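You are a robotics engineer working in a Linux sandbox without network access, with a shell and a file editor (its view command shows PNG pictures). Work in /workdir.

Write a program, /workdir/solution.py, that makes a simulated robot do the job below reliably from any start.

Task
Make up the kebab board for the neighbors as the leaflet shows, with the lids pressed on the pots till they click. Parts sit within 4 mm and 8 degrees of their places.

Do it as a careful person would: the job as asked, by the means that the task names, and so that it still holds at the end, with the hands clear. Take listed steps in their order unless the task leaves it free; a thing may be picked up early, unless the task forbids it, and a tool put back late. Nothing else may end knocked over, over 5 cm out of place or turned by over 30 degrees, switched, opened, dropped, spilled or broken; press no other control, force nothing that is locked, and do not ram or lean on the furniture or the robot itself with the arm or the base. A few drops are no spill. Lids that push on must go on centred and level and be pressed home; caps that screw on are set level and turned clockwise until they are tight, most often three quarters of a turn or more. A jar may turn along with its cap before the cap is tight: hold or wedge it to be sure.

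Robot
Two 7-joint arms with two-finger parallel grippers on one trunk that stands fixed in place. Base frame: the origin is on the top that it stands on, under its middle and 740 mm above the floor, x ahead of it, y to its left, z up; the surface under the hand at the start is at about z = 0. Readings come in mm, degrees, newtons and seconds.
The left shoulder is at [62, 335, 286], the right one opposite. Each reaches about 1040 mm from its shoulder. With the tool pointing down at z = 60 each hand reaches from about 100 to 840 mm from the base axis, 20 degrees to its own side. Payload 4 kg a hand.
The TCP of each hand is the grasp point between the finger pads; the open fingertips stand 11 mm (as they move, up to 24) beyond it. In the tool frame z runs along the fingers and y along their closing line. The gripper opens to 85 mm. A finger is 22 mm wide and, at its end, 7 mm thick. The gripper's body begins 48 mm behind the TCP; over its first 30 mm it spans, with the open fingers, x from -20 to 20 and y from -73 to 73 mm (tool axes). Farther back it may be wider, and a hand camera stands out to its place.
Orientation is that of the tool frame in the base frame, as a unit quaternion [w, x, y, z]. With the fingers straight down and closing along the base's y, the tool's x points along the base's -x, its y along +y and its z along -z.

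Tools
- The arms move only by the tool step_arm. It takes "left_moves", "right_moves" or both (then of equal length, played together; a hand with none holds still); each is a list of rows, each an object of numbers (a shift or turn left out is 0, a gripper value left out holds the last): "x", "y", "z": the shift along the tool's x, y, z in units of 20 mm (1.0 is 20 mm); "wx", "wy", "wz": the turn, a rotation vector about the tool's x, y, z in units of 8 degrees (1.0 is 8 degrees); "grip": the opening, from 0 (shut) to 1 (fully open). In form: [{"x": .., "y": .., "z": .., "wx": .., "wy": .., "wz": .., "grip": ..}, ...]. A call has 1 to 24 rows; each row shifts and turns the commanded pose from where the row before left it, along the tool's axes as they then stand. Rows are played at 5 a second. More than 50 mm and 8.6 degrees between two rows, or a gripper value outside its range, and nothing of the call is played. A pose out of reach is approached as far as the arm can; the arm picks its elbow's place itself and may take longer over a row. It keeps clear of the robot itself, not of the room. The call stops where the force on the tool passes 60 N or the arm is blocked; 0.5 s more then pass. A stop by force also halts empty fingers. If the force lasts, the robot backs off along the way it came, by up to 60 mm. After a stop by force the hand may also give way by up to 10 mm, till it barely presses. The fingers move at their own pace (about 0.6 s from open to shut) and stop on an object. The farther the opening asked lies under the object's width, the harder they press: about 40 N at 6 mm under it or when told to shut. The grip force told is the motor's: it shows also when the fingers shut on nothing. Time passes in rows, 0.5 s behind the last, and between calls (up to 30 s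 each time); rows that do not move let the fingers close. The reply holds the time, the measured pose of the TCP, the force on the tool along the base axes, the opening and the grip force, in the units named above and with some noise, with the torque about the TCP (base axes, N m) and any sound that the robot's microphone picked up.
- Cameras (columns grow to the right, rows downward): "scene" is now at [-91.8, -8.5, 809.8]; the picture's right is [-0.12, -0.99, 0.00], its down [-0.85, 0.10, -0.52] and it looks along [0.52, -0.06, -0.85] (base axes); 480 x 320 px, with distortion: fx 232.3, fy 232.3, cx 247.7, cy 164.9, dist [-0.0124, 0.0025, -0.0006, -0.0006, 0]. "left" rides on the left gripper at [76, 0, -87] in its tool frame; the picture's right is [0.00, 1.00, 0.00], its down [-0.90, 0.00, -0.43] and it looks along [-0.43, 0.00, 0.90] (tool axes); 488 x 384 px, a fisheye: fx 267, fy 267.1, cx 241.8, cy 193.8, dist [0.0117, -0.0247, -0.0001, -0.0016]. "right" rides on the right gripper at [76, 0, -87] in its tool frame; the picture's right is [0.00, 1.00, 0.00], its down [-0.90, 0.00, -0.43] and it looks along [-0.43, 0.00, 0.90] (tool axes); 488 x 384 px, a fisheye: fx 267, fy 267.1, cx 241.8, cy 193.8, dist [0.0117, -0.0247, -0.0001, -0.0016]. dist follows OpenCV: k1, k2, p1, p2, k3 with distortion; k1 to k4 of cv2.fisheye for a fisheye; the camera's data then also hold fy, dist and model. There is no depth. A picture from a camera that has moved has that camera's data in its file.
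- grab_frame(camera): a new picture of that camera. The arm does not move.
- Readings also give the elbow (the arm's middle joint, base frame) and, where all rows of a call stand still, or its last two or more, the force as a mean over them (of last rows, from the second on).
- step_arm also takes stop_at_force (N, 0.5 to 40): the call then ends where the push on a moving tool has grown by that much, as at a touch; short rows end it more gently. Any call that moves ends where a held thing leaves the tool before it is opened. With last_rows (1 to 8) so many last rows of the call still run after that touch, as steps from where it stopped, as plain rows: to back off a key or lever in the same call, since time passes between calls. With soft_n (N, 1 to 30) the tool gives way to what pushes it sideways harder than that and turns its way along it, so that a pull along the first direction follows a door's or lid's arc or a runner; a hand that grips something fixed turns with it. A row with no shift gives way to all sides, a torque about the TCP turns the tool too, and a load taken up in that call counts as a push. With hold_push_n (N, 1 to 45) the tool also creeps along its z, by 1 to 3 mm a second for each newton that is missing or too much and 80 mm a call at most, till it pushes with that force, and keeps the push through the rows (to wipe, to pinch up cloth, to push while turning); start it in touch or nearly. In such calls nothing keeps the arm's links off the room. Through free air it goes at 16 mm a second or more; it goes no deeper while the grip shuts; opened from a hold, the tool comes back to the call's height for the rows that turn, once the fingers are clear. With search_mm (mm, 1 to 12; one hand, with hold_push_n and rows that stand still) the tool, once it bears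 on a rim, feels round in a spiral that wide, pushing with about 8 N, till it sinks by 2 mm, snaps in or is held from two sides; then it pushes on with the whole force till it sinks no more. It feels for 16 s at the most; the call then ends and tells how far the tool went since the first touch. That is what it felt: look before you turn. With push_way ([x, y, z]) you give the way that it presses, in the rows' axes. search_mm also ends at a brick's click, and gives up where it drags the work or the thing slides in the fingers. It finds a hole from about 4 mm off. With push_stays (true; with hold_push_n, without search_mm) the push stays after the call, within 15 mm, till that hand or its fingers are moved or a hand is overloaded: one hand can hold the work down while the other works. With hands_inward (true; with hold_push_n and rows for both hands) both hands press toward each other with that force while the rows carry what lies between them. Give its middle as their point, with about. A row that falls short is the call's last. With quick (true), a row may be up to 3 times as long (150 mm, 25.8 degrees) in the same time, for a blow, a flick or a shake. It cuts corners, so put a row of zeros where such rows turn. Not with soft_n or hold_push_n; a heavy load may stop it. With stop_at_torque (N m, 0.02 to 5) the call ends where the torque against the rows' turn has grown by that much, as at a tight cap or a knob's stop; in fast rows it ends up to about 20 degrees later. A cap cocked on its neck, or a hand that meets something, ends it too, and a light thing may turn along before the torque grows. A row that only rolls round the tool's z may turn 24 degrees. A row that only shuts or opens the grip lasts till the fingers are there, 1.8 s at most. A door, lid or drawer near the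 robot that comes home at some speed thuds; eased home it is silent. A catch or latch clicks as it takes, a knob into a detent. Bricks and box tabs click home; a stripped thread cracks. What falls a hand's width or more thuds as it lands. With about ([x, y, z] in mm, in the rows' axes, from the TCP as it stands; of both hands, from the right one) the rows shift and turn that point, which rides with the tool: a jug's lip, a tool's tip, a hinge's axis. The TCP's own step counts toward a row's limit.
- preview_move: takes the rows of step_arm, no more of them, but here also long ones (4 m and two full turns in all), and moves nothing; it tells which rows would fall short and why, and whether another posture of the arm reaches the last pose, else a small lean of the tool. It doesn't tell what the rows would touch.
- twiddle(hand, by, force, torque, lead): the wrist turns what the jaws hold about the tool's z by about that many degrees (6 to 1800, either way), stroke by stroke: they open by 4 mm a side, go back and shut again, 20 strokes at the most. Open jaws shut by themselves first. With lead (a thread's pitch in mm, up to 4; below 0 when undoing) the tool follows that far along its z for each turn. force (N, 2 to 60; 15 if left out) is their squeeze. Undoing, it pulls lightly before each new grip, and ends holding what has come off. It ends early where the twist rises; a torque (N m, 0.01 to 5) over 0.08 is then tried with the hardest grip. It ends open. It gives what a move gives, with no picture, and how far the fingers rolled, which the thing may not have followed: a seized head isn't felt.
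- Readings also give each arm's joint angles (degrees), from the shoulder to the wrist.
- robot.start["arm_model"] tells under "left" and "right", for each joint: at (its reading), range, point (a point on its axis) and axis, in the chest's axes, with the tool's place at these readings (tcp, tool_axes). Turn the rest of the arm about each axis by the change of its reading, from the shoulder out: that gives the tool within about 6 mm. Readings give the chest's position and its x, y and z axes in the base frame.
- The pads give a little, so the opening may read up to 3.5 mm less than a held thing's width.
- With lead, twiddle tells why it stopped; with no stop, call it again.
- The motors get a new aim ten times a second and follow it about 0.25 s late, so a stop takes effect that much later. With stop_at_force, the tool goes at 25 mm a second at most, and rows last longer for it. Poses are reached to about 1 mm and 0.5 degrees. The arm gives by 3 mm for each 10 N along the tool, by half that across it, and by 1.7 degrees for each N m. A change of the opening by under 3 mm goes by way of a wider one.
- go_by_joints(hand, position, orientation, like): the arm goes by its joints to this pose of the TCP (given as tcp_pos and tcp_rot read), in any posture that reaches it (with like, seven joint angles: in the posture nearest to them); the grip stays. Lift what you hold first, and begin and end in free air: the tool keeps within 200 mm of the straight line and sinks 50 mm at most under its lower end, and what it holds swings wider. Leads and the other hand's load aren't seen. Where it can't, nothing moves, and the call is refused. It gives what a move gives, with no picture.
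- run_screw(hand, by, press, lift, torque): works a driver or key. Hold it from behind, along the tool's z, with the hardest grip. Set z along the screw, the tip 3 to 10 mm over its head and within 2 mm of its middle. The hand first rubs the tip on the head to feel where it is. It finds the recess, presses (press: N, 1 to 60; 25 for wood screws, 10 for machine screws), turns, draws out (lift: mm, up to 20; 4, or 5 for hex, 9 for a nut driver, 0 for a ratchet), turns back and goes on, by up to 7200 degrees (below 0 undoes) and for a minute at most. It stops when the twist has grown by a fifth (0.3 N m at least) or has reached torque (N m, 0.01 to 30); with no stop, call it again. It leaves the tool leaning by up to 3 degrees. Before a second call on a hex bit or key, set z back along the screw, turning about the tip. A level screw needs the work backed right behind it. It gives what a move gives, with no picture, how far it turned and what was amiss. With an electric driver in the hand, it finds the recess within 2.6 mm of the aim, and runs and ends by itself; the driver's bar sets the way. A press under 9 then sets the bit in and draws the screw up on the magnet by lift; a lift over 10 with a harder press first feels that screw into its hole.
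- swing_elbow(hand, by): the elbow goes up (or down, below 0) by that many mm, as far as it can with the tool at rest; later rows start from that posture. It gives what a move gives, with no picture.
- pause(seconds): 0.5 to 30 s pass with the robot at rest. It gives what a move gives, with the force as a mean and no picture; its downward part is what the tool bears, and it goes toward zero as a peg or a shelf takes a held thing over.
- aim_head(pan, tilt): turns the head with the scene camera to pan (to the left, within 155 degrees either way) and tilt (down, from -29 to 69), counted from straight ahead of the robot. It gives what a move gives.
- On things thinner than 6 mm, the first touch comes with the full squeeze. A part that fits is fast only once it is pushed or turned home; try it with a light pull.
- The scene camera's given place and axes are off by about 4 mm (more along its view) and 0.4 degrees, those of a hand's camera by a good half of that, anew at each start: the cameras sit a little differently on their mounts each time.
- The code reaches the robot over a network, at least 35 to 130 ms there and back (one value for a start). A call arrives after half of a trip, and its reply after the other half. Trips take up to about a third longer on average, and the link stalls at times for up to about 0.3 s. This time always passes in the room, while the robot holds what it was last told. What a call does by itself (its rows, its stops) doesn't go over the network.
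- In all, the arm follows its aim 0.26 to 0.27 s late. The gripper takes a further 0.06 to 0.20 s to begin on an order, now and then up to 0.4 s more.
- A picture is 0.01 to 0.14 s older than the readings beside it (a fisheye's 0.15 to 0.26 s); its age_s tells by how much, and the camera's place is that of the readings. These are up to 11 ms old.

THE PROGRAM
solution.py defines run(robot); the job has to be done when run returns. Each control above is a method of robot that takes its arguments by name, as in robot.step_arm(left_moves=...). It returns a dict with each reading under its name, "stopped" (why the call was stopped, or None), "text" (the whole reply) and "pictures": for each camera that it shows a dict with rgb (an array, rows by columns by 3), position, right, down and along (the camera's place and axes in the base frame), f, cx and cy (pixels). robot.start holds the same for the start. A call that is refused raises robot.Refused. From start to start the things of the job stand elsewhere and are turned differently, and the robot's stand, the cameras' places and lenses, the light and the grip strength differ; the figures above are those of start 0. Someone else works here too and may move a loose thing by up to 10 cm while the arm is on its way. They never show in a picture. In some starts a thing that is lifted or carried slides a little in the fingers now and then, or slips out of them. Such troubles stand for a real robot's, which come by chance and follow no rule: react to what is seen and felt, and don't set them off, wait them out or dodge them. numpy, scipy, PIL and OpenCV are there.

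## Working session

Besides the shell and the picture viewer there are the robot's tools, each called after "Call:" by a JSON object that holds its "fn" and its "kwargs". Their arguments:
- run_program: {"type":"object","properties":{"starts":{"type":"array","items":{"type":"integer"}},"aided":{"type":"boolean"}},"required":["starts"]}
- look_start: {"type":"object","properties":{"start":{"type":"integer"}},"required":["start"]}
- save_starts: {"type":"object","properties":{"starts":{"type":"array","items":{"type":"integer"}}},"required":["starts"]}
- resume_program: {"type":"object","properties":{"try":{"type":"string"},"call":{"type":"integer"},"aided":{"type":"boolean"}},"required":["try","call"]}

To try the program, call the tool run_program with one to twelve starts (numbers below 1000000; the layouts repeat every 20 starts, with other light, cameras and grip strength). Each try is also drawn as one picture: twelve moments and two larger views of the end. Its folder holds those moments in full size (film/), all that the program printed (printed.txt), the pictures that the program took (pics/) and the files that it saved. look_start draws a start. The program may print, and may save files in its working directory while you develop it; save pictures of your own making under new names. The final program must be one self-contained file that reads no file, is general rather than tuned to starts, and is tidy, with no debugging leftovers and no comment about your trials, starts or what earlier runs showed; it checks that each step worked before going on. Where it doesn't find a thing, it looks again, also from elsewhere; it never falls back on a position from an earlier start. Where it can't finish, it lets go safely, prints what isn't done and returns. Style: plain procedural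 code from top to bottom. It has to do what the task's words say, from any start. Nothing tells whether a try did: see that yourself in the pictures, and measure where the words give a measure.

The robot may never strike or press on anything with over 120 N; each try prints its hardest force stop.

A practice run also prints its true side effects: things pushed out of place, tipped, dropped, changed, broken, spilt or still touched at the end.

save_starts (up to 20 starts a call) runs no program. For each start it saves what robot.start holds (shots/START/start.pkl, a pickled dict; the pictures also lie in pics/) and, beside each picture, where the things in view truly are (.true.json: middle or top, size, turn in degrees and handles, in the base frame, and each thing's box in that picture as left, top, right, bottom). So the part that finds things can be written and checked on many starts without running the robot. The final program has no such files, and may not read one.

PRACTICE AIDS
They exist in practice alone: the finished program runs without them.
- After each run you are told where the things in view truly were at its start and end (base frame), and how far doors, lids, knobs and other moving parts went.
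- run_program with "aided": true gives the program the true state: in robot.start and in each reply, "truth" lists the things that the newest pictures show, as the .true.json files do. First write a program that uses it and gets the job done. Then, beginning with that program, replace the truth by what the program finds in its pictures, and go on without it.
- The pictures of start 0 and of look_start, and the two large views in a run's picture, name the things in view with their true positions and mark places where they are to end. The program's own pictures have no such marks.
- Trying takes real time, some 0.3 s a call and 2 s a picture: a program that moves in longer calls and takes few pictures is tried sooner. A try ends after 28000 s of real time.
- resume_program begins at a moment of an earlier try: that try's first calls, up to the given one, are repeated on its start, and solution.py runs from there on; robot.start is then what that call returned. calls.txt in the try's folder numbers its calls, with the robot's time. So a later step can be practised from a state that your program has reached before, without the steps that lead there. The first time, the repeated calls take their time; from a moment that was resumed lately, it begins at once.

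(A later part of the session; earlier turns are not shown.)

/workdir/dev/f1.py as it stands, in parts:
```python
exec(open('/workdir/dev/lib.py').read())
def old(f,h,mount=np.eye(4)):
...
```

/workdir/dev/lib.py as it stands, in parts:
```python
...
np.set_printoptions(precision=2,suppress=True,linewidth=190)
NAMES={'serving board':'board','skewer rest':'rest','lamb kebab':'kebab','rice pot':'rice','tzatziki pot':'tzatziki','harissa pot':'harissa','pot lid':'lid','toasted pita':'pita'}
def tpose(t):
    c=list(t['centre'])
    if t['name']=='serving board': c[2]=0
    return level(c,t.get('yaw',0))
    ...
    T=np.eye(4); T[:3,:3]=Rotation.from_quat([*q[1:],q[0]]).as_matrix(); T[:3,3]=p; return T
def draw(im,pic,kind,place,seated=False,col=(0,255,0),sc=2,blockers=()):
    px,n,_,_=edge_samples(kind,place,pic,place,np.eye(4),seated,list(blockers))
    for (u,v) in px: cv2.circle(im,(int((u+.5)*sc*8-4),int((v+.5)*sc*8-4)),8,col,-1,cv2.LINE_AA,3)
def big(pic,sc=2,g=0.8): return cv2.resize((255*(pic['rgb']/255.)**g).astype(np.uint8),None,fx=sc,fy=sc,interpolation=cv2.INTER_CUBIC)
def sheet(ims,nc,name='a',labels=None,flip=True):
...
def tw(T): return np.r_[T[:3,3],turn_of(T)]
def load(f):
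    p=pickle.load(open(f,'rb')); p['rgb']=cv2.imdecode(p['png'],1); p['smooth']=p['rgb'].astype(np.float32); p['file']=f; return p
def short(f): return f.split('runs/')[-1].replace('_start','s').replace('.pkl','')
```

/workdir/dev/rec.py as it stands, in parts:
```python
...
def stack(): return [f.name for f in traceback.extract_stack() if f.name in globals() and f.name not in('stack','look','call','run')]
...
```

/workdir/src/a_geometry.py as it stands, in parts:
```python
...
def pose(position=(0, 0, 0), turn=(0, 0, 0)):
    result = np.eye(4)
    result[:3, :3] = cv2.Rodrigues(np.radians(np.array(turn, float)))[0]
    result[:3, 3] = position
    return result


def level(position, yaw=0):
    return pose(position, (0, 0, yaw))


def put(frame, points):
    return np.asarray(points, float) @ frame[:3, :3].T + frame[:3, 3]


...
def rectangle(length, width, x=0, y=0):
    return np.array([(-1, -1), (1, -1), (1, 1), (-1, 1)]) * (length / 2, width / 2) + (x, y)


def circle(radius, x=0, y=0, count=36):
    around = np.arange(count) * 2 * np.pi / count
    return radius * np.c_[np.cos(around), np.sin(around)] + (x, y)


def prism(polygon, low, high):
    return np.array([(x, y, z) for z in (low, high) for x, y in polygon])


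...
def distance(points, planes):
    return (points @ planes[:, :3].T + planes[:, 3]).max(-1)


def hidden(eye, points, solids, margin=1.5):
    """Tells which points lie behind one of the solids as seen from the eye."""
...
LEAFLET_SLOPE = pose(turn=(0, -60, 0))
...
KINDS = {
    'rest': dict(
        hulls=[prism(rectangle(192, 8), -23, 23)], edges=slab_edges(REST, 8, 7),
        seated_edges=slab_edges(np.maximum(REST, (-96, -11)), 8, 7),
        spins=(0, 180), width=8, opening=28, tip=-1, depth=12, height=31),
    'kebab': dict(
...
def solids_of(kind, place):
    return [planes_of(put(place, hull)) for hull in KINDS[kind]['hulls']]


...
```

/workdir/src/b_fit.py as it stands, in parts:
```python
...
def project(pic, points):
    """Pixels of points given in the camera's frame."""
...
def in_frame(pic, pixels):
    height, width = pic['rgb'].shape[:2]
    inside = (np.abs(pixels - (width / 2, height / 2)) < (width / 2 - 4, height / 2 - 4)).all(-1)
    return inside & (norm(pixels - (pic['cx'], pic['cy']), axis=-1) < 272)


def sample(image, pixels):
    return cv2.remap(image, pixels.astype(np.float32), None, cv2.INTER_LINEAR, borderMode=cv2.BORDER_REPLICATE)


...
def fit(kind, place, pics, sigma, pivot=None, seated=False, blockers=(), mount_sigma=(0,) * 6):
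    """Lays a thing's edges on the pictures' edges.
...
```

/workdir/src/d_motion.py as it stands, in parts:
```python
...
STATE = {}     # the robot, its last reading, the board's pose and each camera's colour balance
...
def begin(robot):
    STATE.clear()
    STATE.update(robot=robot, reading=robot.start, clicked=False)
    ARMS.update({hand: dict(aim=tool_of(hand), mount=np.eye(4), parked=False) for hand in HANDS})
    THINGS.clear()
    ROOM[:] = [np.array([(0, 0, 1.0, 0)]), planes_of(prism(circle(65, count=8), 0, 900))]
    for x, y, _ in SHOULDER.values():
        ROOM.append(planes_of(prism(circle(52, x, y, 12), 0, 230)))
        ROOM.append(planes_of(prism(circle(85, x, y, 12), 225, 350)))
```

View /workdir/out/a.png

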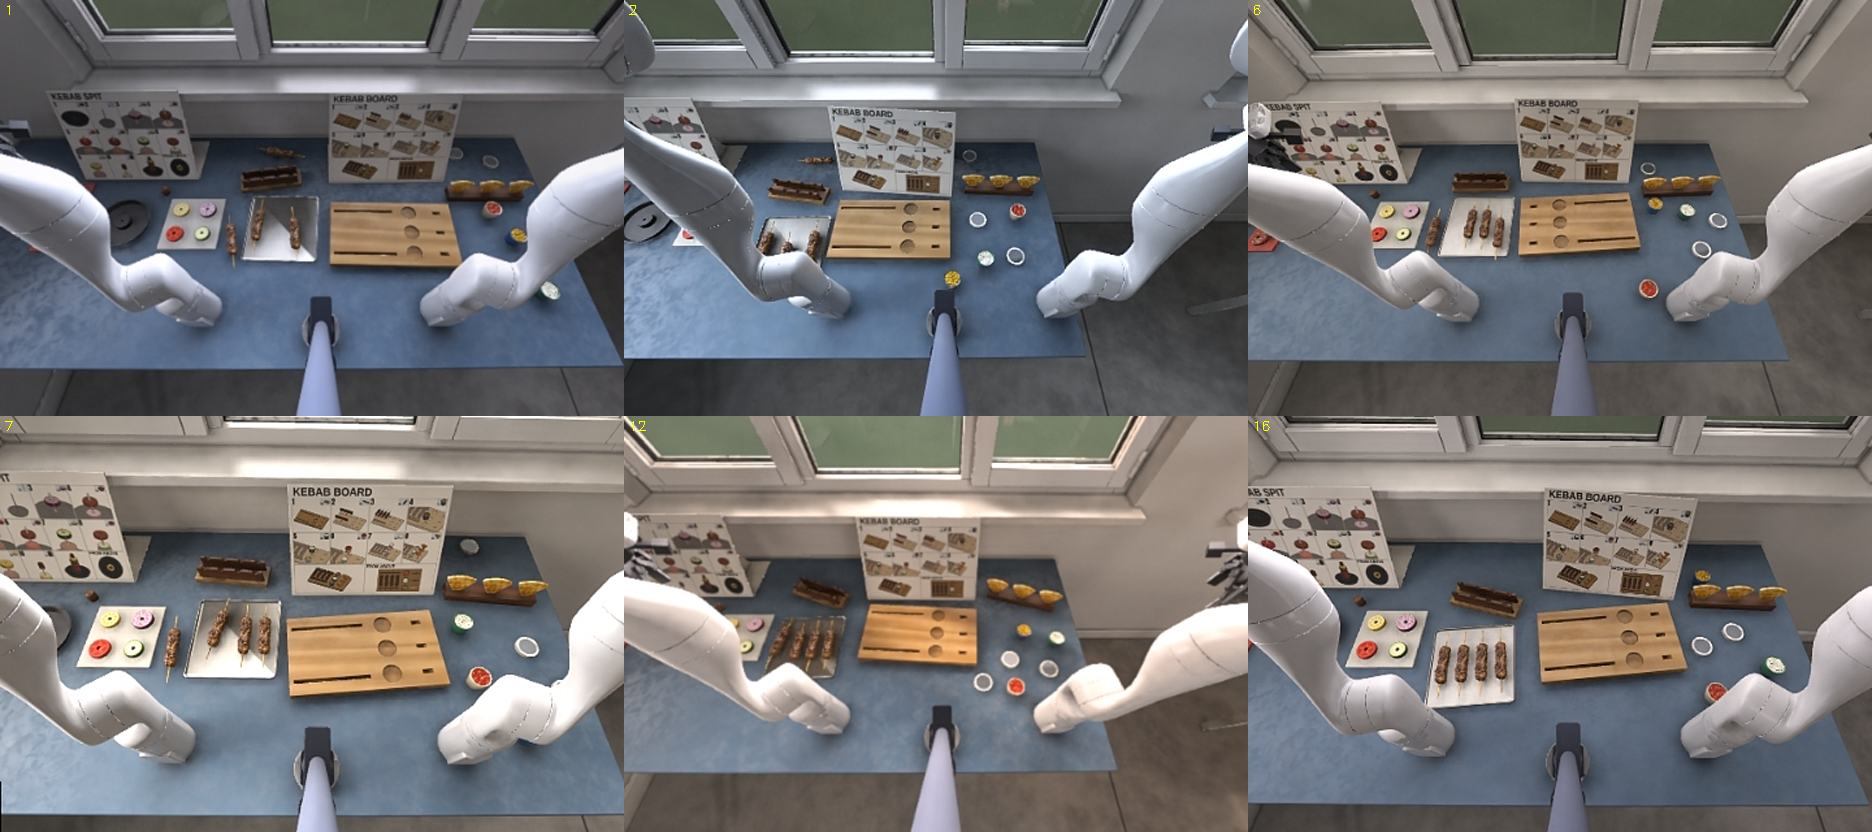

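```bash
cd /workdir; cat > dev/col.py <<'E'
exec(open('/workdir/dev/lib.py').read())
def pix(p,P):
    P=np.asarray(P,float); uv=project(p,put(inv(p['eye']),P)); ok=in_frame(p,uv)&~hidden(p['eye'][:3,3],P,p['blockers'],4)
    if not ok.any(): return np.zeros((0,3))
    return sample(cv2.GaussianBlur(p['smooth'],(0,0),0.7),uv[ok][None])[0]
def feat(c,ref):
    l=np.log(c+4)-np.log(ref+4)
    return np.stack([l[...,0]-l[...,1],l[...,1]-l[...,2],l.mean(-1)],-1)
grid=lambda xs,ys,z:np.array([(x,y,z) for x in xs for y in ys],float)
SAM=dict(rest=grid((-90,-55,-45,-5,5,45,55,90),(0,),23),kebab=grid(range(-40,41,10),(-4,0,4),12),rice=prism(np.r_[circle(14,count=8),circle(6,count=4)],18,18),lid=prism(circle(26.6,count=12),5,5),pita=grid((-15,0,15),(0,),22))
SAM['tzatziki']=SAM['harissa']=SAM['rice']
out={};refs=[]
for d in sorted(glob.glob('runs/00[789]*')):
    ps=[load(f) for f in sorted(glob.glob(d+'/p*.pkl'))]
    B=tpose([t for t in ps[0]['truth'] if 'board' in t['name']][0])
    for cam in ('scene','left','right'):
        pp=[p for p in ps if p['camera']==cam]
        ref=np.median(np.concatenate([pix(p,put(B,grid(range(-180,20,20),range(-60,61,15),28))) for p in pp[:4]]),0)
        refs.append(ref); ref=ref/np.exp(np.log(ref).mean())*100/np.array([1.34,1.03,.725])
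        for p in pp:
            A=lambda k,c:out.setdefault((k,cam=='scene'),[]).append(np.median(feat(c,ref),0)) if len(c)>5 else None
            for t in p['truth']:
                k=NAMES[t['name']]
                if norm(np.array(t['centre'])-p['eye'][:3,3])>(450 if cam!='scene' else 2000): continue
                if k=='board':
                    for u in (-150,-50,110): A('board',pix(p,put(B,grid(range(u-20,u+21,10),range(-50,51,20),28))))
                    A('table',pix(p,put(B,grid(range(-100,100,20),(-140 if B[1,0]<0 else 140,),0))))
                else:
                    A(k,pix(p,put(tpose(t),SAM[k])))
                    if k=='lid': A('lidwin',pix(p,put(tpose(t),prism(circle(14,count=8),5,5)))); A('lidout',pix(p,put(tpose(t),prism(circle(40,count=8),5,5))))
                    if k in('rice','tzatziki','harissa'): A(k+'rim',pix(p,put(tpose(t),prism(circle(25,count=12),21,21))))
                    if k=='kebab': A('stick',pix(p,put(tpose(t),grid((-85,-75,-65,65,75,85,95),(0,),1)))); A('tray',pix(p,put(tpose(t),grid((-85,-75,75,85),(-15,15),0))))
                    if k=='rest': A('holder',pix(p,put(tpose(t),grid((-101,101),(-6,0,6),-11))))
                    if k=='pita': A('rack',pix(p,put(tpose(t),grid((-25,0,25),(-18,18),-19))))
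refs=np.array(refs); print('board raw',np.percentile(feat(refs,np.full(3,100.)),[0,10,50,90,100],axis=0).T)
for k in sorted(out):
    if k[1] and k[0] not in SAM: continue
    print('%-22s %4d'%(k,len(out[k])),*np.percentile(out[k],[3,15,50,85,97],axis=0).T)
E
python3 dev/col.py; python3 - <<'E'
exec(open('/workdir/dev/lib.py').read())
ims=[];lab=[]
for s,n in ((1,5),(1,6),(2,6),(12,6),(2,12),(7,15),(12,12),(14,12),(17,6),(4,14),(10,15),(19,12)):
    d=glob.glob(f'runs/00[789]_start{s}')[0]; p=load(d+'/p%03d.pkl'%n); ims.append(big(p,.9,1)); lab.append(str((s,n)))
sheet(ims,4,labels=lab)
E
```

```text
Traceback (most recent call last):
  File "/workdir/dev/col.py", line 23, in <module>
    k=NAMES[t['name']]
      ~~~~~^^^^^^^^^^^
KeyError: 'leaflet'
```

View /workdir/out/a.png

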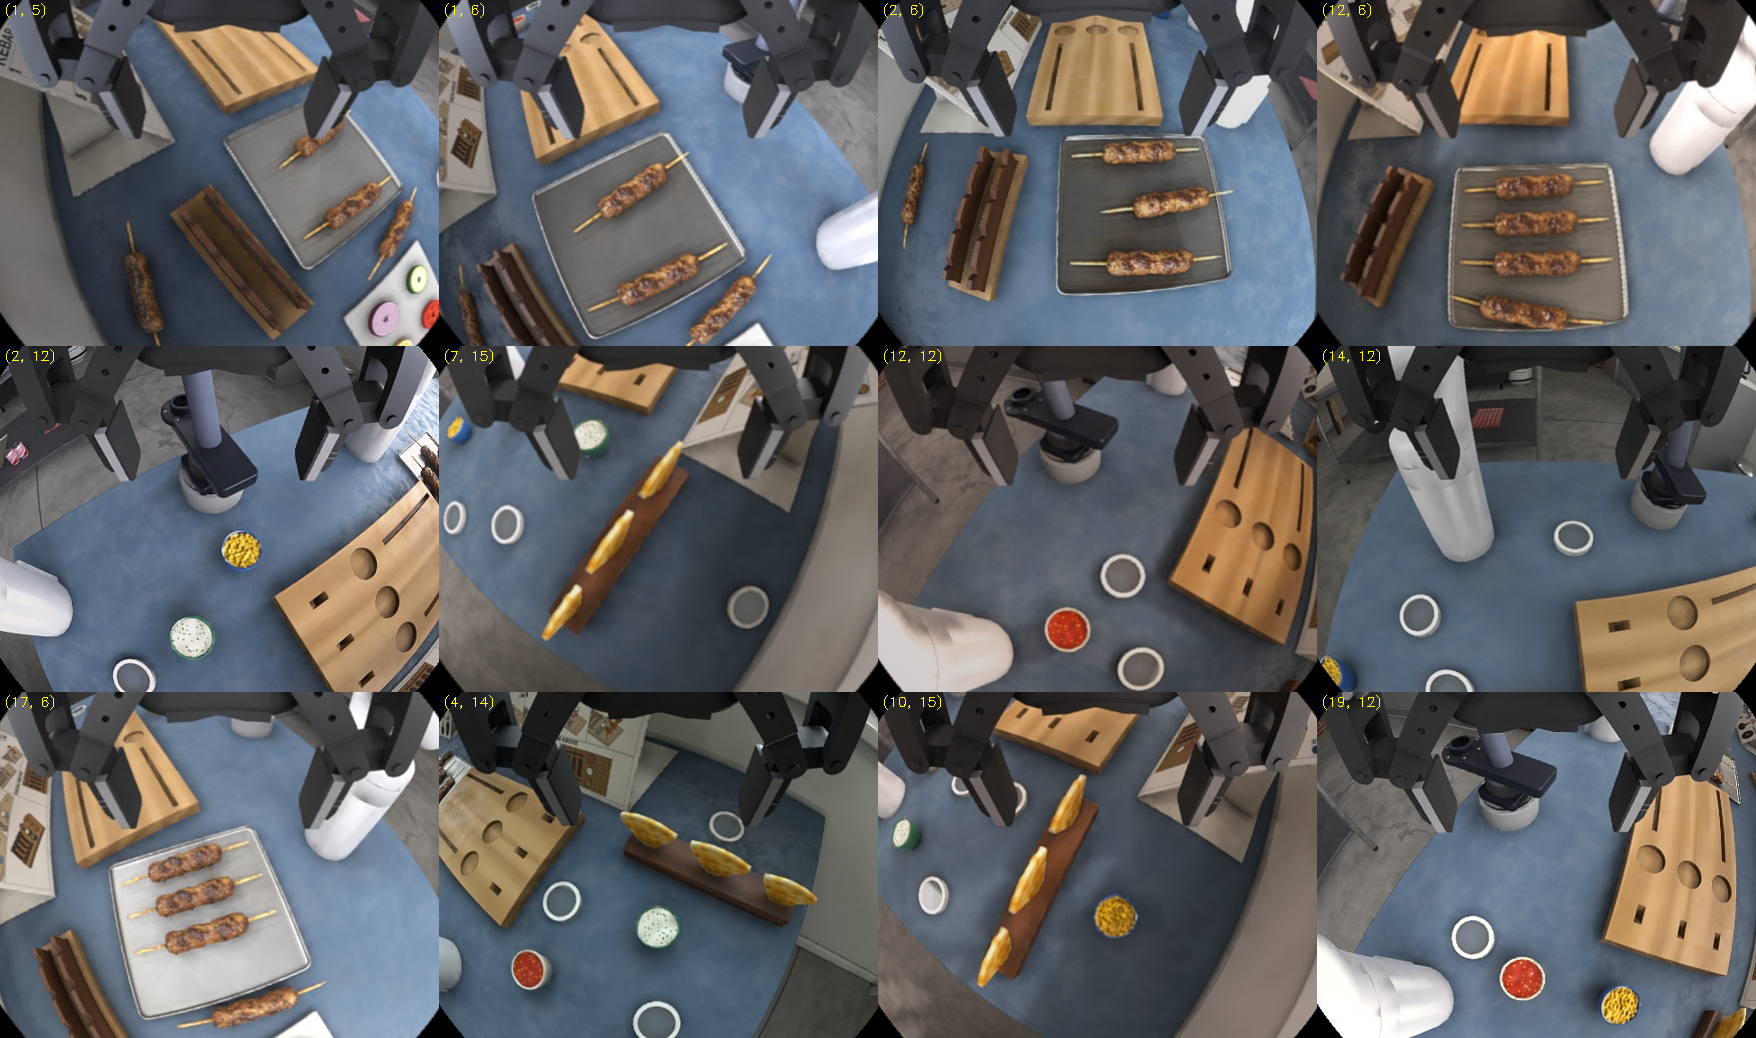

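```bash
cd /workdir; sed -i "s/'toasted pita':'pita'}/'toasted pita':'pita','leaflet':'leaflet'}/" dev/lib.py dev/rec.py; sed -i "s/k=NAMES\[t\['name'\]\]$/k=NAMES.get(t['name'])\n                if k not in SAM and k!='board': continue/" dev/col.py; python3 dev/col.py; python3 - <<'E'
exec(open('/workdir/dev/lib.py').read())
seen=set()
for d in sorted(glob.glob('runs/00[789]*')):
    for f in sorted(glob.glob(d+'/p*.pkl')):
        p=pickle.load(open(f,'rb'))
        for t in p['truth']:
            if NAMES.get(t['name'],'leaflet')=='leaflet' and (d,t['name']) not in seen and len(seen)<7: seen.add((d,t['name'])); print(short(f),t)
ims=[]
for s,n in ((2,12),(12,12),(19,12),(14,12)):
    d=glob.glob(f'runs/00[789]_start{s}')[0]; p=load(d+'/p%03d.pkl'%n); im=big(p,1.5,.7)
    for V in (prism(rectangle(140,52,12),105,135),prism(circle(47,count=12),0,50)):
        for u,v in project(p,put(inv(p['eye']),V)): cv2.circle(im,(int(u*1.5),int(v*1.5)),2,(0,255,0),-1)
    ims.append(im[::-1,::-1][:300])
sheet(ims,2)
E
```

```text
board raw [[ 0.17  0.2   0.24  0.31  0.38]
 [ 0.27  0.32  0.38  0.49  0.56]
 [-0.17  0.1   0.29  0.45  0.54]]
('board', False)        493 [0.22 0.24 0.26 0.27 0.28] [0.28 0.32 0.34 0.36 0.38] [0.04 0.17 0.36 0.48 0.57]
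('harissa', False)       91 [0.72 0.84 0.94 1.   1.07] [0.15 0.24 0.36 0.45 0.49] [-0.45 -0.32 -0.15 -0.03  0.12]
('harissa', True)        40 [0.02 0.61 0.76 0.86 0.92] [-0.02  0.12  0.2   0.25  0.33] [-0.8  -0.42 -0.14  0.16  0.66]
('harissarim', False)    96 [0.06 0.08 0.12 0.18 0.55] [-0.06 -0.01  0.05  0.12  0.19] [-0.05  0.19  0.44  0.59  0.7 ]
('holder', False)        58 [0.21 0.26 0.29 0.31 0.33] [0.16 0.24 0.29 0.33 0.34] [-0.63 -0.51 -0.27 -0.02  0.04]
('kebab', False)        279 [0.21 0.27 0.33 0.38 0.41] [0.06 0.14 0.22 0.29 0.34] [-0.45 -0.29 -0.09  0.11  0.3 ]
('kebab', True)         160 [0.1  0.29 0.32 0.35 0.38] [0.06 0.19 0.26 0.32 0.35] [-0.68 -0.46 -0.27 -0.11  0.28]
('lid', False)          221 [-0.06 -0.02  0.02  0.04  0.05] [-0.15 -0.1  -0.03  0.    0.02] [0.09 0.48 0.75 0.88 0.9 ]
('lid', True)           119 [-0.05 -0.02  0.01  0.03  0.04] [-0.17 -0.09 -0.02  0.01  0.02] [-0.43 -0.21  0.27  0.54  0.6 ]
('lidout', False)       227 [-0.16 -0.14 -0.13 -0.11 -0.09] [-0.26 -0.23 -0.18 -0.14 -0.13] [-0.61 -0.27 -0.06  0.13  0.26]
('lidwin', False)       207 [-0.05 -0.04 -0.02  0.    0.02] [-0.15 -0.12 -0.08 -0.04 -0.02] [-0.26 -0.09  0.12  0.33  0.61]
('rack', False)         127 [0.22 0.28 0.34 0.39 0.43] [0.07 0.16 0.23 0.38 0.46] [-0.84 -0.63 -0.37 -0.22 -0.02]
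('rest', False)          75 [0.18 0.25 0.36 0.4  0.43] [0.02 0.08 0.19 0.25 0.28] [-0.76 -0.65 -0.38 -0.18 -0.05]
('rest', True)           80 [0.07 0.16 0.3  0.36 0.44] [-0.08  0.03  0.15  0.24  0.33] [-1.2  -1.01 -0.75 -0.55 -0.47]
('rice', False)          68 [0.12 0.21 0.25 0.27 0.28] [0.85 1.01 1.13 1.25 1.3 ] [-0.12  0.02  0.19  0.3   0.47]
('rice', True)           39 [0.03 0.05 0.25 0.28 0.29] [-0.05  0.    0.95  1.06  1.08] [-0.31 -0.15  0.08  0.38  0.77]
('ricerim', False)       71 [-0.16 -0.12 -0.07 -0.01  0.07] [-0.27 -0.23 -0.17 -0.09  0.04] [-0.23 -0.12  0.07  0.2   0.29]
('stick', False)        192 [0.05 0.08 0.15 0.18 0.2 ] [0.   0.07 0.26 0.32 0.34] [0.17 0.26 0.39 0.6  0.76]
('table', False)        148 [-0.16 -0.15 -0.13 -0.11 -0.1 ] [-0.26 -0.23 -0.19 -0.15 -0.14] [-0.22 -0.12  0.03  0.17  0.23]
('tray', False)         205 [-0.15 -0.    0.05  0.07  0.08] [-0.21 -0.07  0.    0.03  0.07] [-0.21 -0.05  0.25  0.78  0.91]
('tzatziki', False)      64 [-0.05 -0.02  0.02  0.04  0.05] [-0.06 -0.01  0.04  0.06  0.07] [0.47 0.67 0.78 0.86 0.89]
('tzatziki', True)       40 [-0.08 -0.    0.03  0.05  0.05] [-0.17  0.01  0.06  0.1   0.13] [0.08 0.48 0.67 0.75 0.8 ]
('tzatzikirim', False)   66 [-0.28 -0.24 -0.18 -0.12 -0.09] [-0.01  0.04  0.07  0.11  0.13] [-0.16 -0.05  0.12  0.28  0.39]
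007s1/p008 {'name': 'leaflet', 'centre': [603.0, -238.0, 133.0], 'size': [420.0, 193.0, 265.0], 'yaw': -89.0, 'tilt': 0, 'foot_top_z': [0.0, 265.0]}
007s1/p009 {'name': 'spit drip pan', 'centre': [340.0, 660.0, 10.0], 'size': [175.0, 175.0, 20.0], 'yaw': -90.0, 'tilt': 0, 'foot_top_z': [0.0, 20.0]}
008s5/p008 {'name': 'leaflet', 'centre': [537.0, 15.0, 133.0], 'size': [420.0, 193.0, 265.0], 'yaw': -90.0, 'tilt': 0, 'foot_top_z': [0.0, 265.0]}
008s5/p015 {'name': 'bread stand', 'centre': [420.0, -340.0, 14.0], 'size': [260.0, 50.0, 28.0], 'yaw': -90.0, 'tilt': 0, 'foot_top_z': [0.0, 28.0]}
008s5/p016 {'name': 'zucchini slice', 'centre': [245.0, 635.0, 15.0], 'size': [48.0, 48.0, 13.0], 'yaw': -103.0, 'tilt': 0, 'foot_top_z': [8.0, 21.0]}
009s11/p011 {'name': 'leaflet', 'centre': [571.0, -163.0, 133.0], 'size': [420.0, 193.0, 265.0], 'yaw': -86.0, 'tilt': 0, 'foot_top_z': [0.0, 265.0]}
009s16/p011 {'name': 'leaflet', 'centre': [600.0, -133.0, 133.0], 'size': [420.0, 193.0, 265.0], 'yaw': -96.0, 'tilt': 0, 'foot_top_z': [0.0, 265.0]}
```

View /workdir/out/a.png

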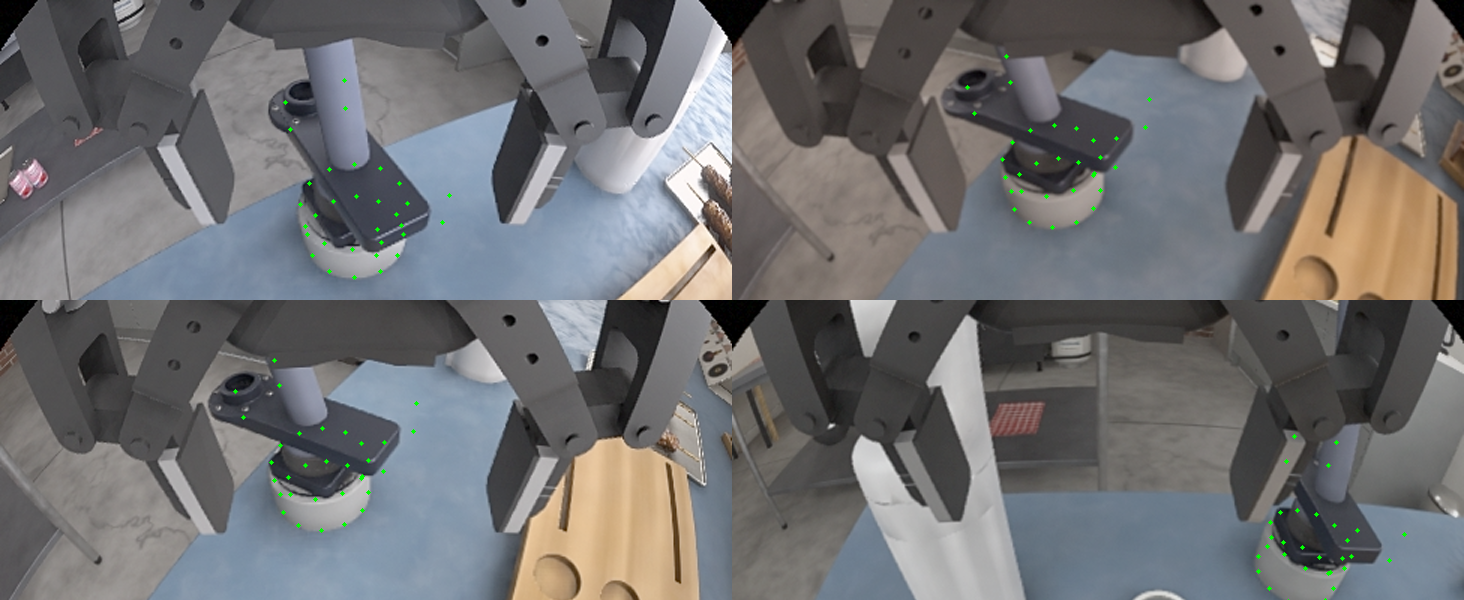

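```bash
cd /workdir; python3 - <<'E'
exec(open('/workdir/dev/lib.py').read())
for d in sorted(glob.glob('runs/00[789]*')):
    o=[]
    for f in sorted(glob.glob(d+'/p*.pkl')):
        p=pickle.load(open(f,'rb'))
        for t in p['truth']:
            if NAMES.get(t['name'],'leaflet')=='leaflet': o.append((f[-7:-4],t['name'],[int(x) for x in t['centre']]))
    a,b=load(d+'/p000.pkl'),load(d+'/p016.pkl')
    df=cv2.GaussianBlur(np.abs(a['smooth']/a['smooth'].mean()-b['smooth']/b['smooth'].mean()).mean(2),(0,0),2)[60:200,130:360]
    if o: print(short(d),round(float(df.max()),2),o)
E
```

```text
007s1 0.89 [('008', 'leaflet', [603, -238, 133]), ('009', 'spit drip pan', [340, 660, 10]), ('011', 'leaflet', [603, -238, 133])]
008s5 0.07 [('008', 'leaflet', [537, 15, 133]), ('010', 'leaflet', [537, 15, 133]), ('011', 'leaflet', [537, 15, 133]), ('015', 'bread stand', [420, -340, 14]), ('016', 'zucchini slice', [245, 635, 15])]
009s11 0.64 [('011', 'leaflet', [571, -163, 133])]
009s16 0.06 [('011', 'leaflet', [600, -133, 133])]
009s17 0.19 [('008', 'leaflet', [596, -19, 133]), ('009', 'leaflet', [596, -19, 133]), ('011', 'leaflet', [596, -19, 133])]
009s18 0.95 [('008', 'leaflet', [551, -111, 133]), ('011', 'tomato slice', [245, 625, 14]), ('015', 'bread stand', [389, -496, 14]), ('016', 'tomato slice', [245, 625, 14])]
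```

```bash
cd /workdir; cat > src/c_find.py <<'E'

# ---------------------------------------------------------------- finding things in pictures

def grid(xs, ys, zs):
    return np.array([(x, y, z) for x in xs for y in ys for z in zs], float)


def ring(radius, z, count=16):
    return prism(circle(radius, count=count), z, z)[:count]


BOARD_COLOUR = np.log([1.34, 1.03, 0.725])
POT_TOP = np.r_[ring(7, 19, 4), ring(17, 19, 10)]
REST_RUN = (-90, -58, -42, -8, 8, 42, 58, 90)

# What each kind looks like: groups of points in its frame, each with the colour that is there (1) or not (0).
LOOKS = {
    'board': [('warm', 1, grid(range(-185, 186, 74), (-98, -40, 40, 98), [28])),
              ('warm', 0, np.r_[grid(range(-180, 181, 60), (-135, 135), [14]), grid((-225, 225), (-80, 0, 80), [14])])],
    'leaflet': [('paper', 1, put(LEAFLET_SLOPE, np.r_[grid([9], range(-200, 201, 50), [0]), grid((30, 60, 90), (-200, 200), [0])])),
                ('paper', 0, np.r_[grid([-10], range(-200, 201, 50), [0]), put(LEAFLET_SLOPE, grid((10, 25), (-224, 224), [0]))])],
    'rest': [('walnut', 1, grid(REST_RUN, [0], (20, -3))),
             ('walnut', 0, np.r_[grid(REST_RUN, (-12, 12), [23]), grid((-110, -103, 103, 110), [0], (12, 20))])],
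    'kebab': [('meat', 1, grid(range(-48, 49, 16), (-7, 7), [3])),
              ('meat', 0, grid(range(-45, 46, 18), (-24, 24), [0])),
              ('meat', 0, grid((-84, -72, 72, 84), (-9, 9), [0]))],
    'rice': [('yellow', 1, POT_TOP), ('yellow', 0, ring(29, 21)), ('white', 0, ring(45, 0))],
    'harissa': [('red', 1, POT_TOP), ('red', 0, ring(29, 21)), ('white', 0, ring(45, 0))],
    'tzatziki': [('white', 1, POT_TOP), ('green', 1, ring(26, 20)), ('white', 0, ring(36, 15))],
    'lid': [('white', 1, ring(26.7, 4)), ('white', 0, np.r_[ring(37, 3), ring(17, 5, 8)]), ('green', 0, ring(29, 3))],
    'pita': [('toast', 1, np.r_[grid((-28, -14, 0, 14, 28), [0], [27]), grid((-12, 0, 12), [0], [10]), [(0, 0, -8)]]),
             ('toast', 0, np.r_[grid((-24, -8, 8, 24), (-12, 12), [36]), grid((-46, 46), [0], (15, 27, 36))])],
}


def ramp(values, low, high):
    return np.clip((values - low) / (high - low), 0, 1)


def colour_maps(pic):
    """How much each pixel has of each colour, from 0 to 1."""
    balance = STATE['balance'].get(pic['camera'], 0)
    sharp = np.log(pic['smooth'] + 4) - np.float32(balance)
    soft = cv2.GaussianBlur(sharp, (0, 0), 0.7 if pic['camera'] == 'scene' else 1.3)
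    red, yellow = soft[..., 0] - soft[..., 1], soft[..., 1] - soft[..., 2]
    light = cv2.GaussianBlur(sharp.mean(2), (0, 0), 0.5)
    size = 15 if pic['camera'] == 'scene' else 61
    around = cv2.morphologyEx(light, cv2.MORPH_OPEN, np.ones((size, size), np.uint8))
    around = np.minimum(cv2.blur(around, (size, size)), np.median(light))
    brown = ramp(red, 0.08, 0.18) * ramp(red, 0.7, 0.55)
    pale = ramp(red, 0.25, 0.15) * ramp(yellow, 0.3, 0.18)
    return dict(
        warm=ramp(red + yellow, 0.2, 0.4), blue=ramp(red + yellow, -0.1, -0.22),
        paper=ramp(red + yellow, -0.16, -0.04) * ramp(red + yellow, 0.45, 0.3),
        walnut=brown * ramp(red - yellow, 0.04, 0.12), meat=brown * ramp(red - yellow, -0.08, 0.02),
        yellow=ramp(yellow, 0.5, 0.8), red=ramp(red, 0.45, 0.65), green=ramp(yellow - red, 0.04, 0.14) * ramp(red, 0.02, -0.04),
        toast=ramp(yellow - red, 0.1, 0.2) * ramp(red, 0, 0.06),
        white=pale * ramp(light - around, 0.2, 0.5) * ramp(red + yellow, -0.3, -0.2))


def likeness(pic, kind, places, exact=False):
    """How well the picture's colours suit a thing at each pose, from 0 to 1."""
    if 'maps' not in pic:
        pic['maps'] = colour_maps(pic)
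    score, to_camera = 1, (inv(pic['eye']) @ places).astype(np.float32)
    for colour, there, points in LOOKS[kind]:
        if exact:
            eye, spots = pic['eye'][:3, 3], put(places[0], points)
            covers = pic['blockers'] + ([] if there else solids_of(kind, places[0]))
            free = ~hidden(eye, eye + (spots - eye) * (1 if there else 1.5), covers, 2)
            points = points[free] if free.sum() > 2 else points
        pixels = project(pic, points.astype(np.float32) @ to_camera[:, :3, :3].transpose(0, 2, 1) + to_camera[:, None, :3, 3])
        share = (sample(pic['maps'][colour], pixels) * in_frame(pic, pixels)).mean(1)
        score = score * (share if there else 1 - share)
    return score


def candidates(pic, kind, attitude, yaws, pitch, count):
    """The poses of a thing in this attitude whose colours suit the picture best."""
    spots = grid(np.arange(0, STATE.get('wall', 800), pitch), np.arange(-1000, 1001, pitch), [0]) if pitch > 8 else table_spots(pic, pitch)
    colour, _, points = LOOKS[kind][0]
    if 'maps' not in pic:
        pic['maps'] = colour_maps(pic)
    middle = put(attitude, points).mean(0) * (len(yaws) > 1, len(yaws) > 1, 1)
    pixels = project(pic, put(inv(pic['eye']), spots + middle))
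    seeds = pic['maps'][colour] if len(yaws) > 1 else cv2.dilate(pic['maps'][colour], np.ones((71, 71), np.uint8))
    seen = in_frame(pic, pixels)
    spots, pixels = spots[seen], pixels[seen].round().astype(int)
    spots = spots[seeds[pixels[:, 1], pixels[:, 0]] > 0.4][:30000]
    if not len(spots):
        return []
    scores = []
    for yaw in yaws:
        places = np.repeat([level((0, 0, 0), yaw) @ attitude], len(spots), 0)
        places[:, :3, 3] += spots
        scores.append(likeness(pic, kind, places))
    best, turns, found = np.max(scores, 0), np.argmax(scores, 0), []
    while len(found) < count and best.max() > 0.2:
        index = best.argmax()
        found.append(level(spots[index], yaws[turns[index]]) @ attitude)
        best[distance(spots + attitude[:3, 3], solids_of(kind, found[-1])[0]) < 14] = 0
    return found


def table_spots(pic, pitch):
    reach = 1000 if pic['camera'] == 'scene' else 1.2 * pic['eye'][2, 3]
    spots = np.mgrid[-reach:reach:pitch, -reach:reach:pitch, 0:1].reshape(3, -1).T + pic['eye'][:3, 3] * (1, 1, 0)
    return spots[(spots[:, 0] > -60) & (spots[:, 0] < STATE['wall']) & (norm(spots - pic['eye'][:3, 3] * (1, 1, 0), axis=1) < reach)]


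def best_fit(pic, kind, places, sigma, **options):
    return max((fit(kind, place, [pic], sigma, **options) for place in places), key=lambda result: result[1])


def find_board(pic):
    places = candidates(pic, 'board', np.eye(4), np.arange(0, 180, 5), 15, 1)
    places = [place @ level((0, 0, 0), yaw) for place in places for yaw in (0, 180)]
    return best_fit(pic, 'board', places, (7, 7, 0, 0, 0, 2))[:2] if places else (None, 0)


def find_leaflet(pic):
    places = candidates(pic, 'leaflet', np.eye(4), np.arange(-21, 22, 3), 9, 1)
    return best_fit(pic, 'leaflet', places, (6, 8, 0, 0, 0, 2))[:2] if places else (None, 0)


def find_wall(pic):
    """How far ahead the table's top ends."""
    xs = np.arange(500, 1000, 4)
    points = grid(xs, range(-900, 901, 10), [0]).reshape(len(xs), -1, 3)
    blue = sample(colour_maps(pic)['blue'], project(pic, put(inv(pic['eye']), points))).mean(1)
    return xs[np.argmax(np.maximum(blue[:-4] - 3 * blue[4:], 0) * (xs[:-4] > 560)) + 2]


def balance_colours(pic):
    """Sets the camera's colour balance by the board's wood."""
    points = put(STATE['board'], grid(range(-180, 20, 10), range(-60, 61, 10), [28]))
    pixels = project(pic, put(inv(pic['eye']), points))
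    pixels = pixels[in_frame(pic, pixels) & ~hidden(pic['eye'][:3, 3], points, pic['blockers'])]
    STATE['balance'][pic['camera']] = np.log(np.median(sample(pic['smooth'], pixels[None])[0], 0) + 4) - BOARD_COLOUR
    pic.pop('maps', None)


def detect(pic, kind, count):
    """The things of a kind that the picture shows, each as score and pose."""
    spec, found = KINDS[kind], []
    yaws = [0] if len(spec['spins']) > 2 else np.arange(0, 180, 6)
    for place in candidates(pic, kind, pose((0, 0, spec['height'])), yaws, 4, count + 3):
        places = [place, place @ level((0, 0, 0), 180)] if kind == 'kebab' else [place]
        place, edges, seen, _ = best_fit(pic, kind, places, (4, 4, 1.5 * (kind == 'kebab'), 0, 0, 3 * (len(yaws) > 1)), seated=True)
        found.append((likeness(pic, kind, place[None], True)[0], edges, seen, place))
    return found

E
sed -i "s/STATE.update(robot=robot, reading=robot.start, clicked=False)/STATE.update(robot=robot, reading=robot.start, clicked=False, balance={})/" src/d_motion.py
cat > dev/e1.py <<'E'
exec(open('/workdir/dev/lib.py').read())
ims=[]
for d in sorted(glob.glob('runs/00[789]*'),key=lambda d:int(d.split('start')[1])):
    p=load(d+'/p000.pkl'); STATE.clear(); STATE['balance']={}
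    B=tpose([t for t in p['truth'] if 'board' in t['name']][0]); t=time.time()
    F,q=find_board(p); STATE['board']=F; balance_colours(p); w=find_wall(p); STATE['wall']=w
    L,ql=find_leaflet(p)
    print(short(d),tw(inv(B)@F)[[0,1,5]],round(q,2),'wall',w,'leaf',tw(L)[[0,1,5]],round(ql,2),w-L[0,3].round(),(L[1,3]-B[1,3]).round(),round(time.time()-t,1))
    im=big(p,1,1); draw(im,p,'leaflet',L,sc=1); 
    for u,v in project(p,put(inv(p['eye']),grid([w],range(-900,900,50),[0]))): cv2.circle(im,(int(u),int(v)),1,(255,0,0),-1)
    ims.append(im[40:200,60:420])
sheet(ims,5)
E
python3 dev/e1.py
```

```text
007s0 [ 2.09 -3.2  -0.8 ] 0.84 wall 724 leaf [512.22 -22.02  -3.63] 0.69 212.0 -5.0 1.7
007s1 [-4.58  2.68 -0.27] 0.8 wall 732 leaf [528.31 668.32   0.78] 0.76 204.0 898.0 1.6
008s2 [-9.09  4.43 -0.29] 0.83 wall 736 leaf [439.91 183.93  -0.28] 0.6 296.0 4.0 1.7
008s3 [-4.61  3.34 -0.35] 0.86 wall 684 leaf [475.59  28.52   2.74] 0.72 208.0 -18.0 1.6
008s4 [-5.77  4.96  0.03] 0.8 wall 684 leaf [ 443.45 -194.92    3.69] 0.5 241.0 17.0 1.2
008s5 [-11.05  -0.7    0.26] 0.82 wall 688 leaf [442.06  26.28   0.06] 0.85 246.0 -3.0 1.2
008s6 [-5.19  4.12 -0.21] 0.84 wall 716 leaf [521.33 -16.27  -0.98] 0.68 195.0 2.0 1.3
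008s7 [-11.53  10.8   -0.57] 0.83 wall 748 leaf [ 494.91 -120.17   -0.54] 0.81 253.0 2.0 1.2
008s8 [-3.91 -2.14 -0.49] 0.84 wall 736 leaf [482.09  66.53   9.26] 0.81 254.0 -30.0 1.2
008s9 [-1.83  7.35 -0.42] 0.79 wall 740 leaf [484.84 -33.74   2.8 ] 0.65 255.0 -24.0 1.3
008s10 [-6.64  4.9  -0.25] 0.84 wall 732 leaf [517.5   96.65  -0.92] 0.74 214.0 13.0 1.2
009s11 [ 2.17 -0.92  0.16] 0.82 wall 724 leaf [ 474.68 -167.05    3.32] 0.81 249.0 40.0 1.3
009s12 [-14.85   3.96  -0.29] 0.81 wall 744 leaf [507.97  98.78  -0.94] 0.77 236.0 20.0 1.3
009s13 [-4.97  4.73  0.3 ] 0.81 wall 740 leaf [441.37 -15.4    0.76] 0.82 299.0 18.0 1.3
009s14 [-1.94  2.42  0.18] 0.8 wall 684 leaf [444.05  49.39  -3.29] 0.75 240.0 14.0 1.2
009s15 [-4.47  0.94  0.33] 0.82 wall 740 leaf [520.61 663.19   0.55] 0.84 219.0 894.0 1.5
009s16 [-5.42  1.93 -0.24] 0.86 wall 736 leaf [ 508.37 -118.08   -6.71] 0.75 228.0 -3.0 1.5
009s17 [-6.91  2.41  0.22] 0.86 wall 724 leaf [472.14 -12.03   0.28] 0.64 252.0 8.0 1.6
009s18 [-1.25  0.92  0.59] 0.84 wall 684 leaf [ 458.75 -109.65    1.13] 0.81 225.0 -37.0 1.7
009s19 [0.61 2.87 0.24] 0.79 wall 732 leaf [525.68  74.73   0.86] 0.72 206.0 -5.0 1.6
```

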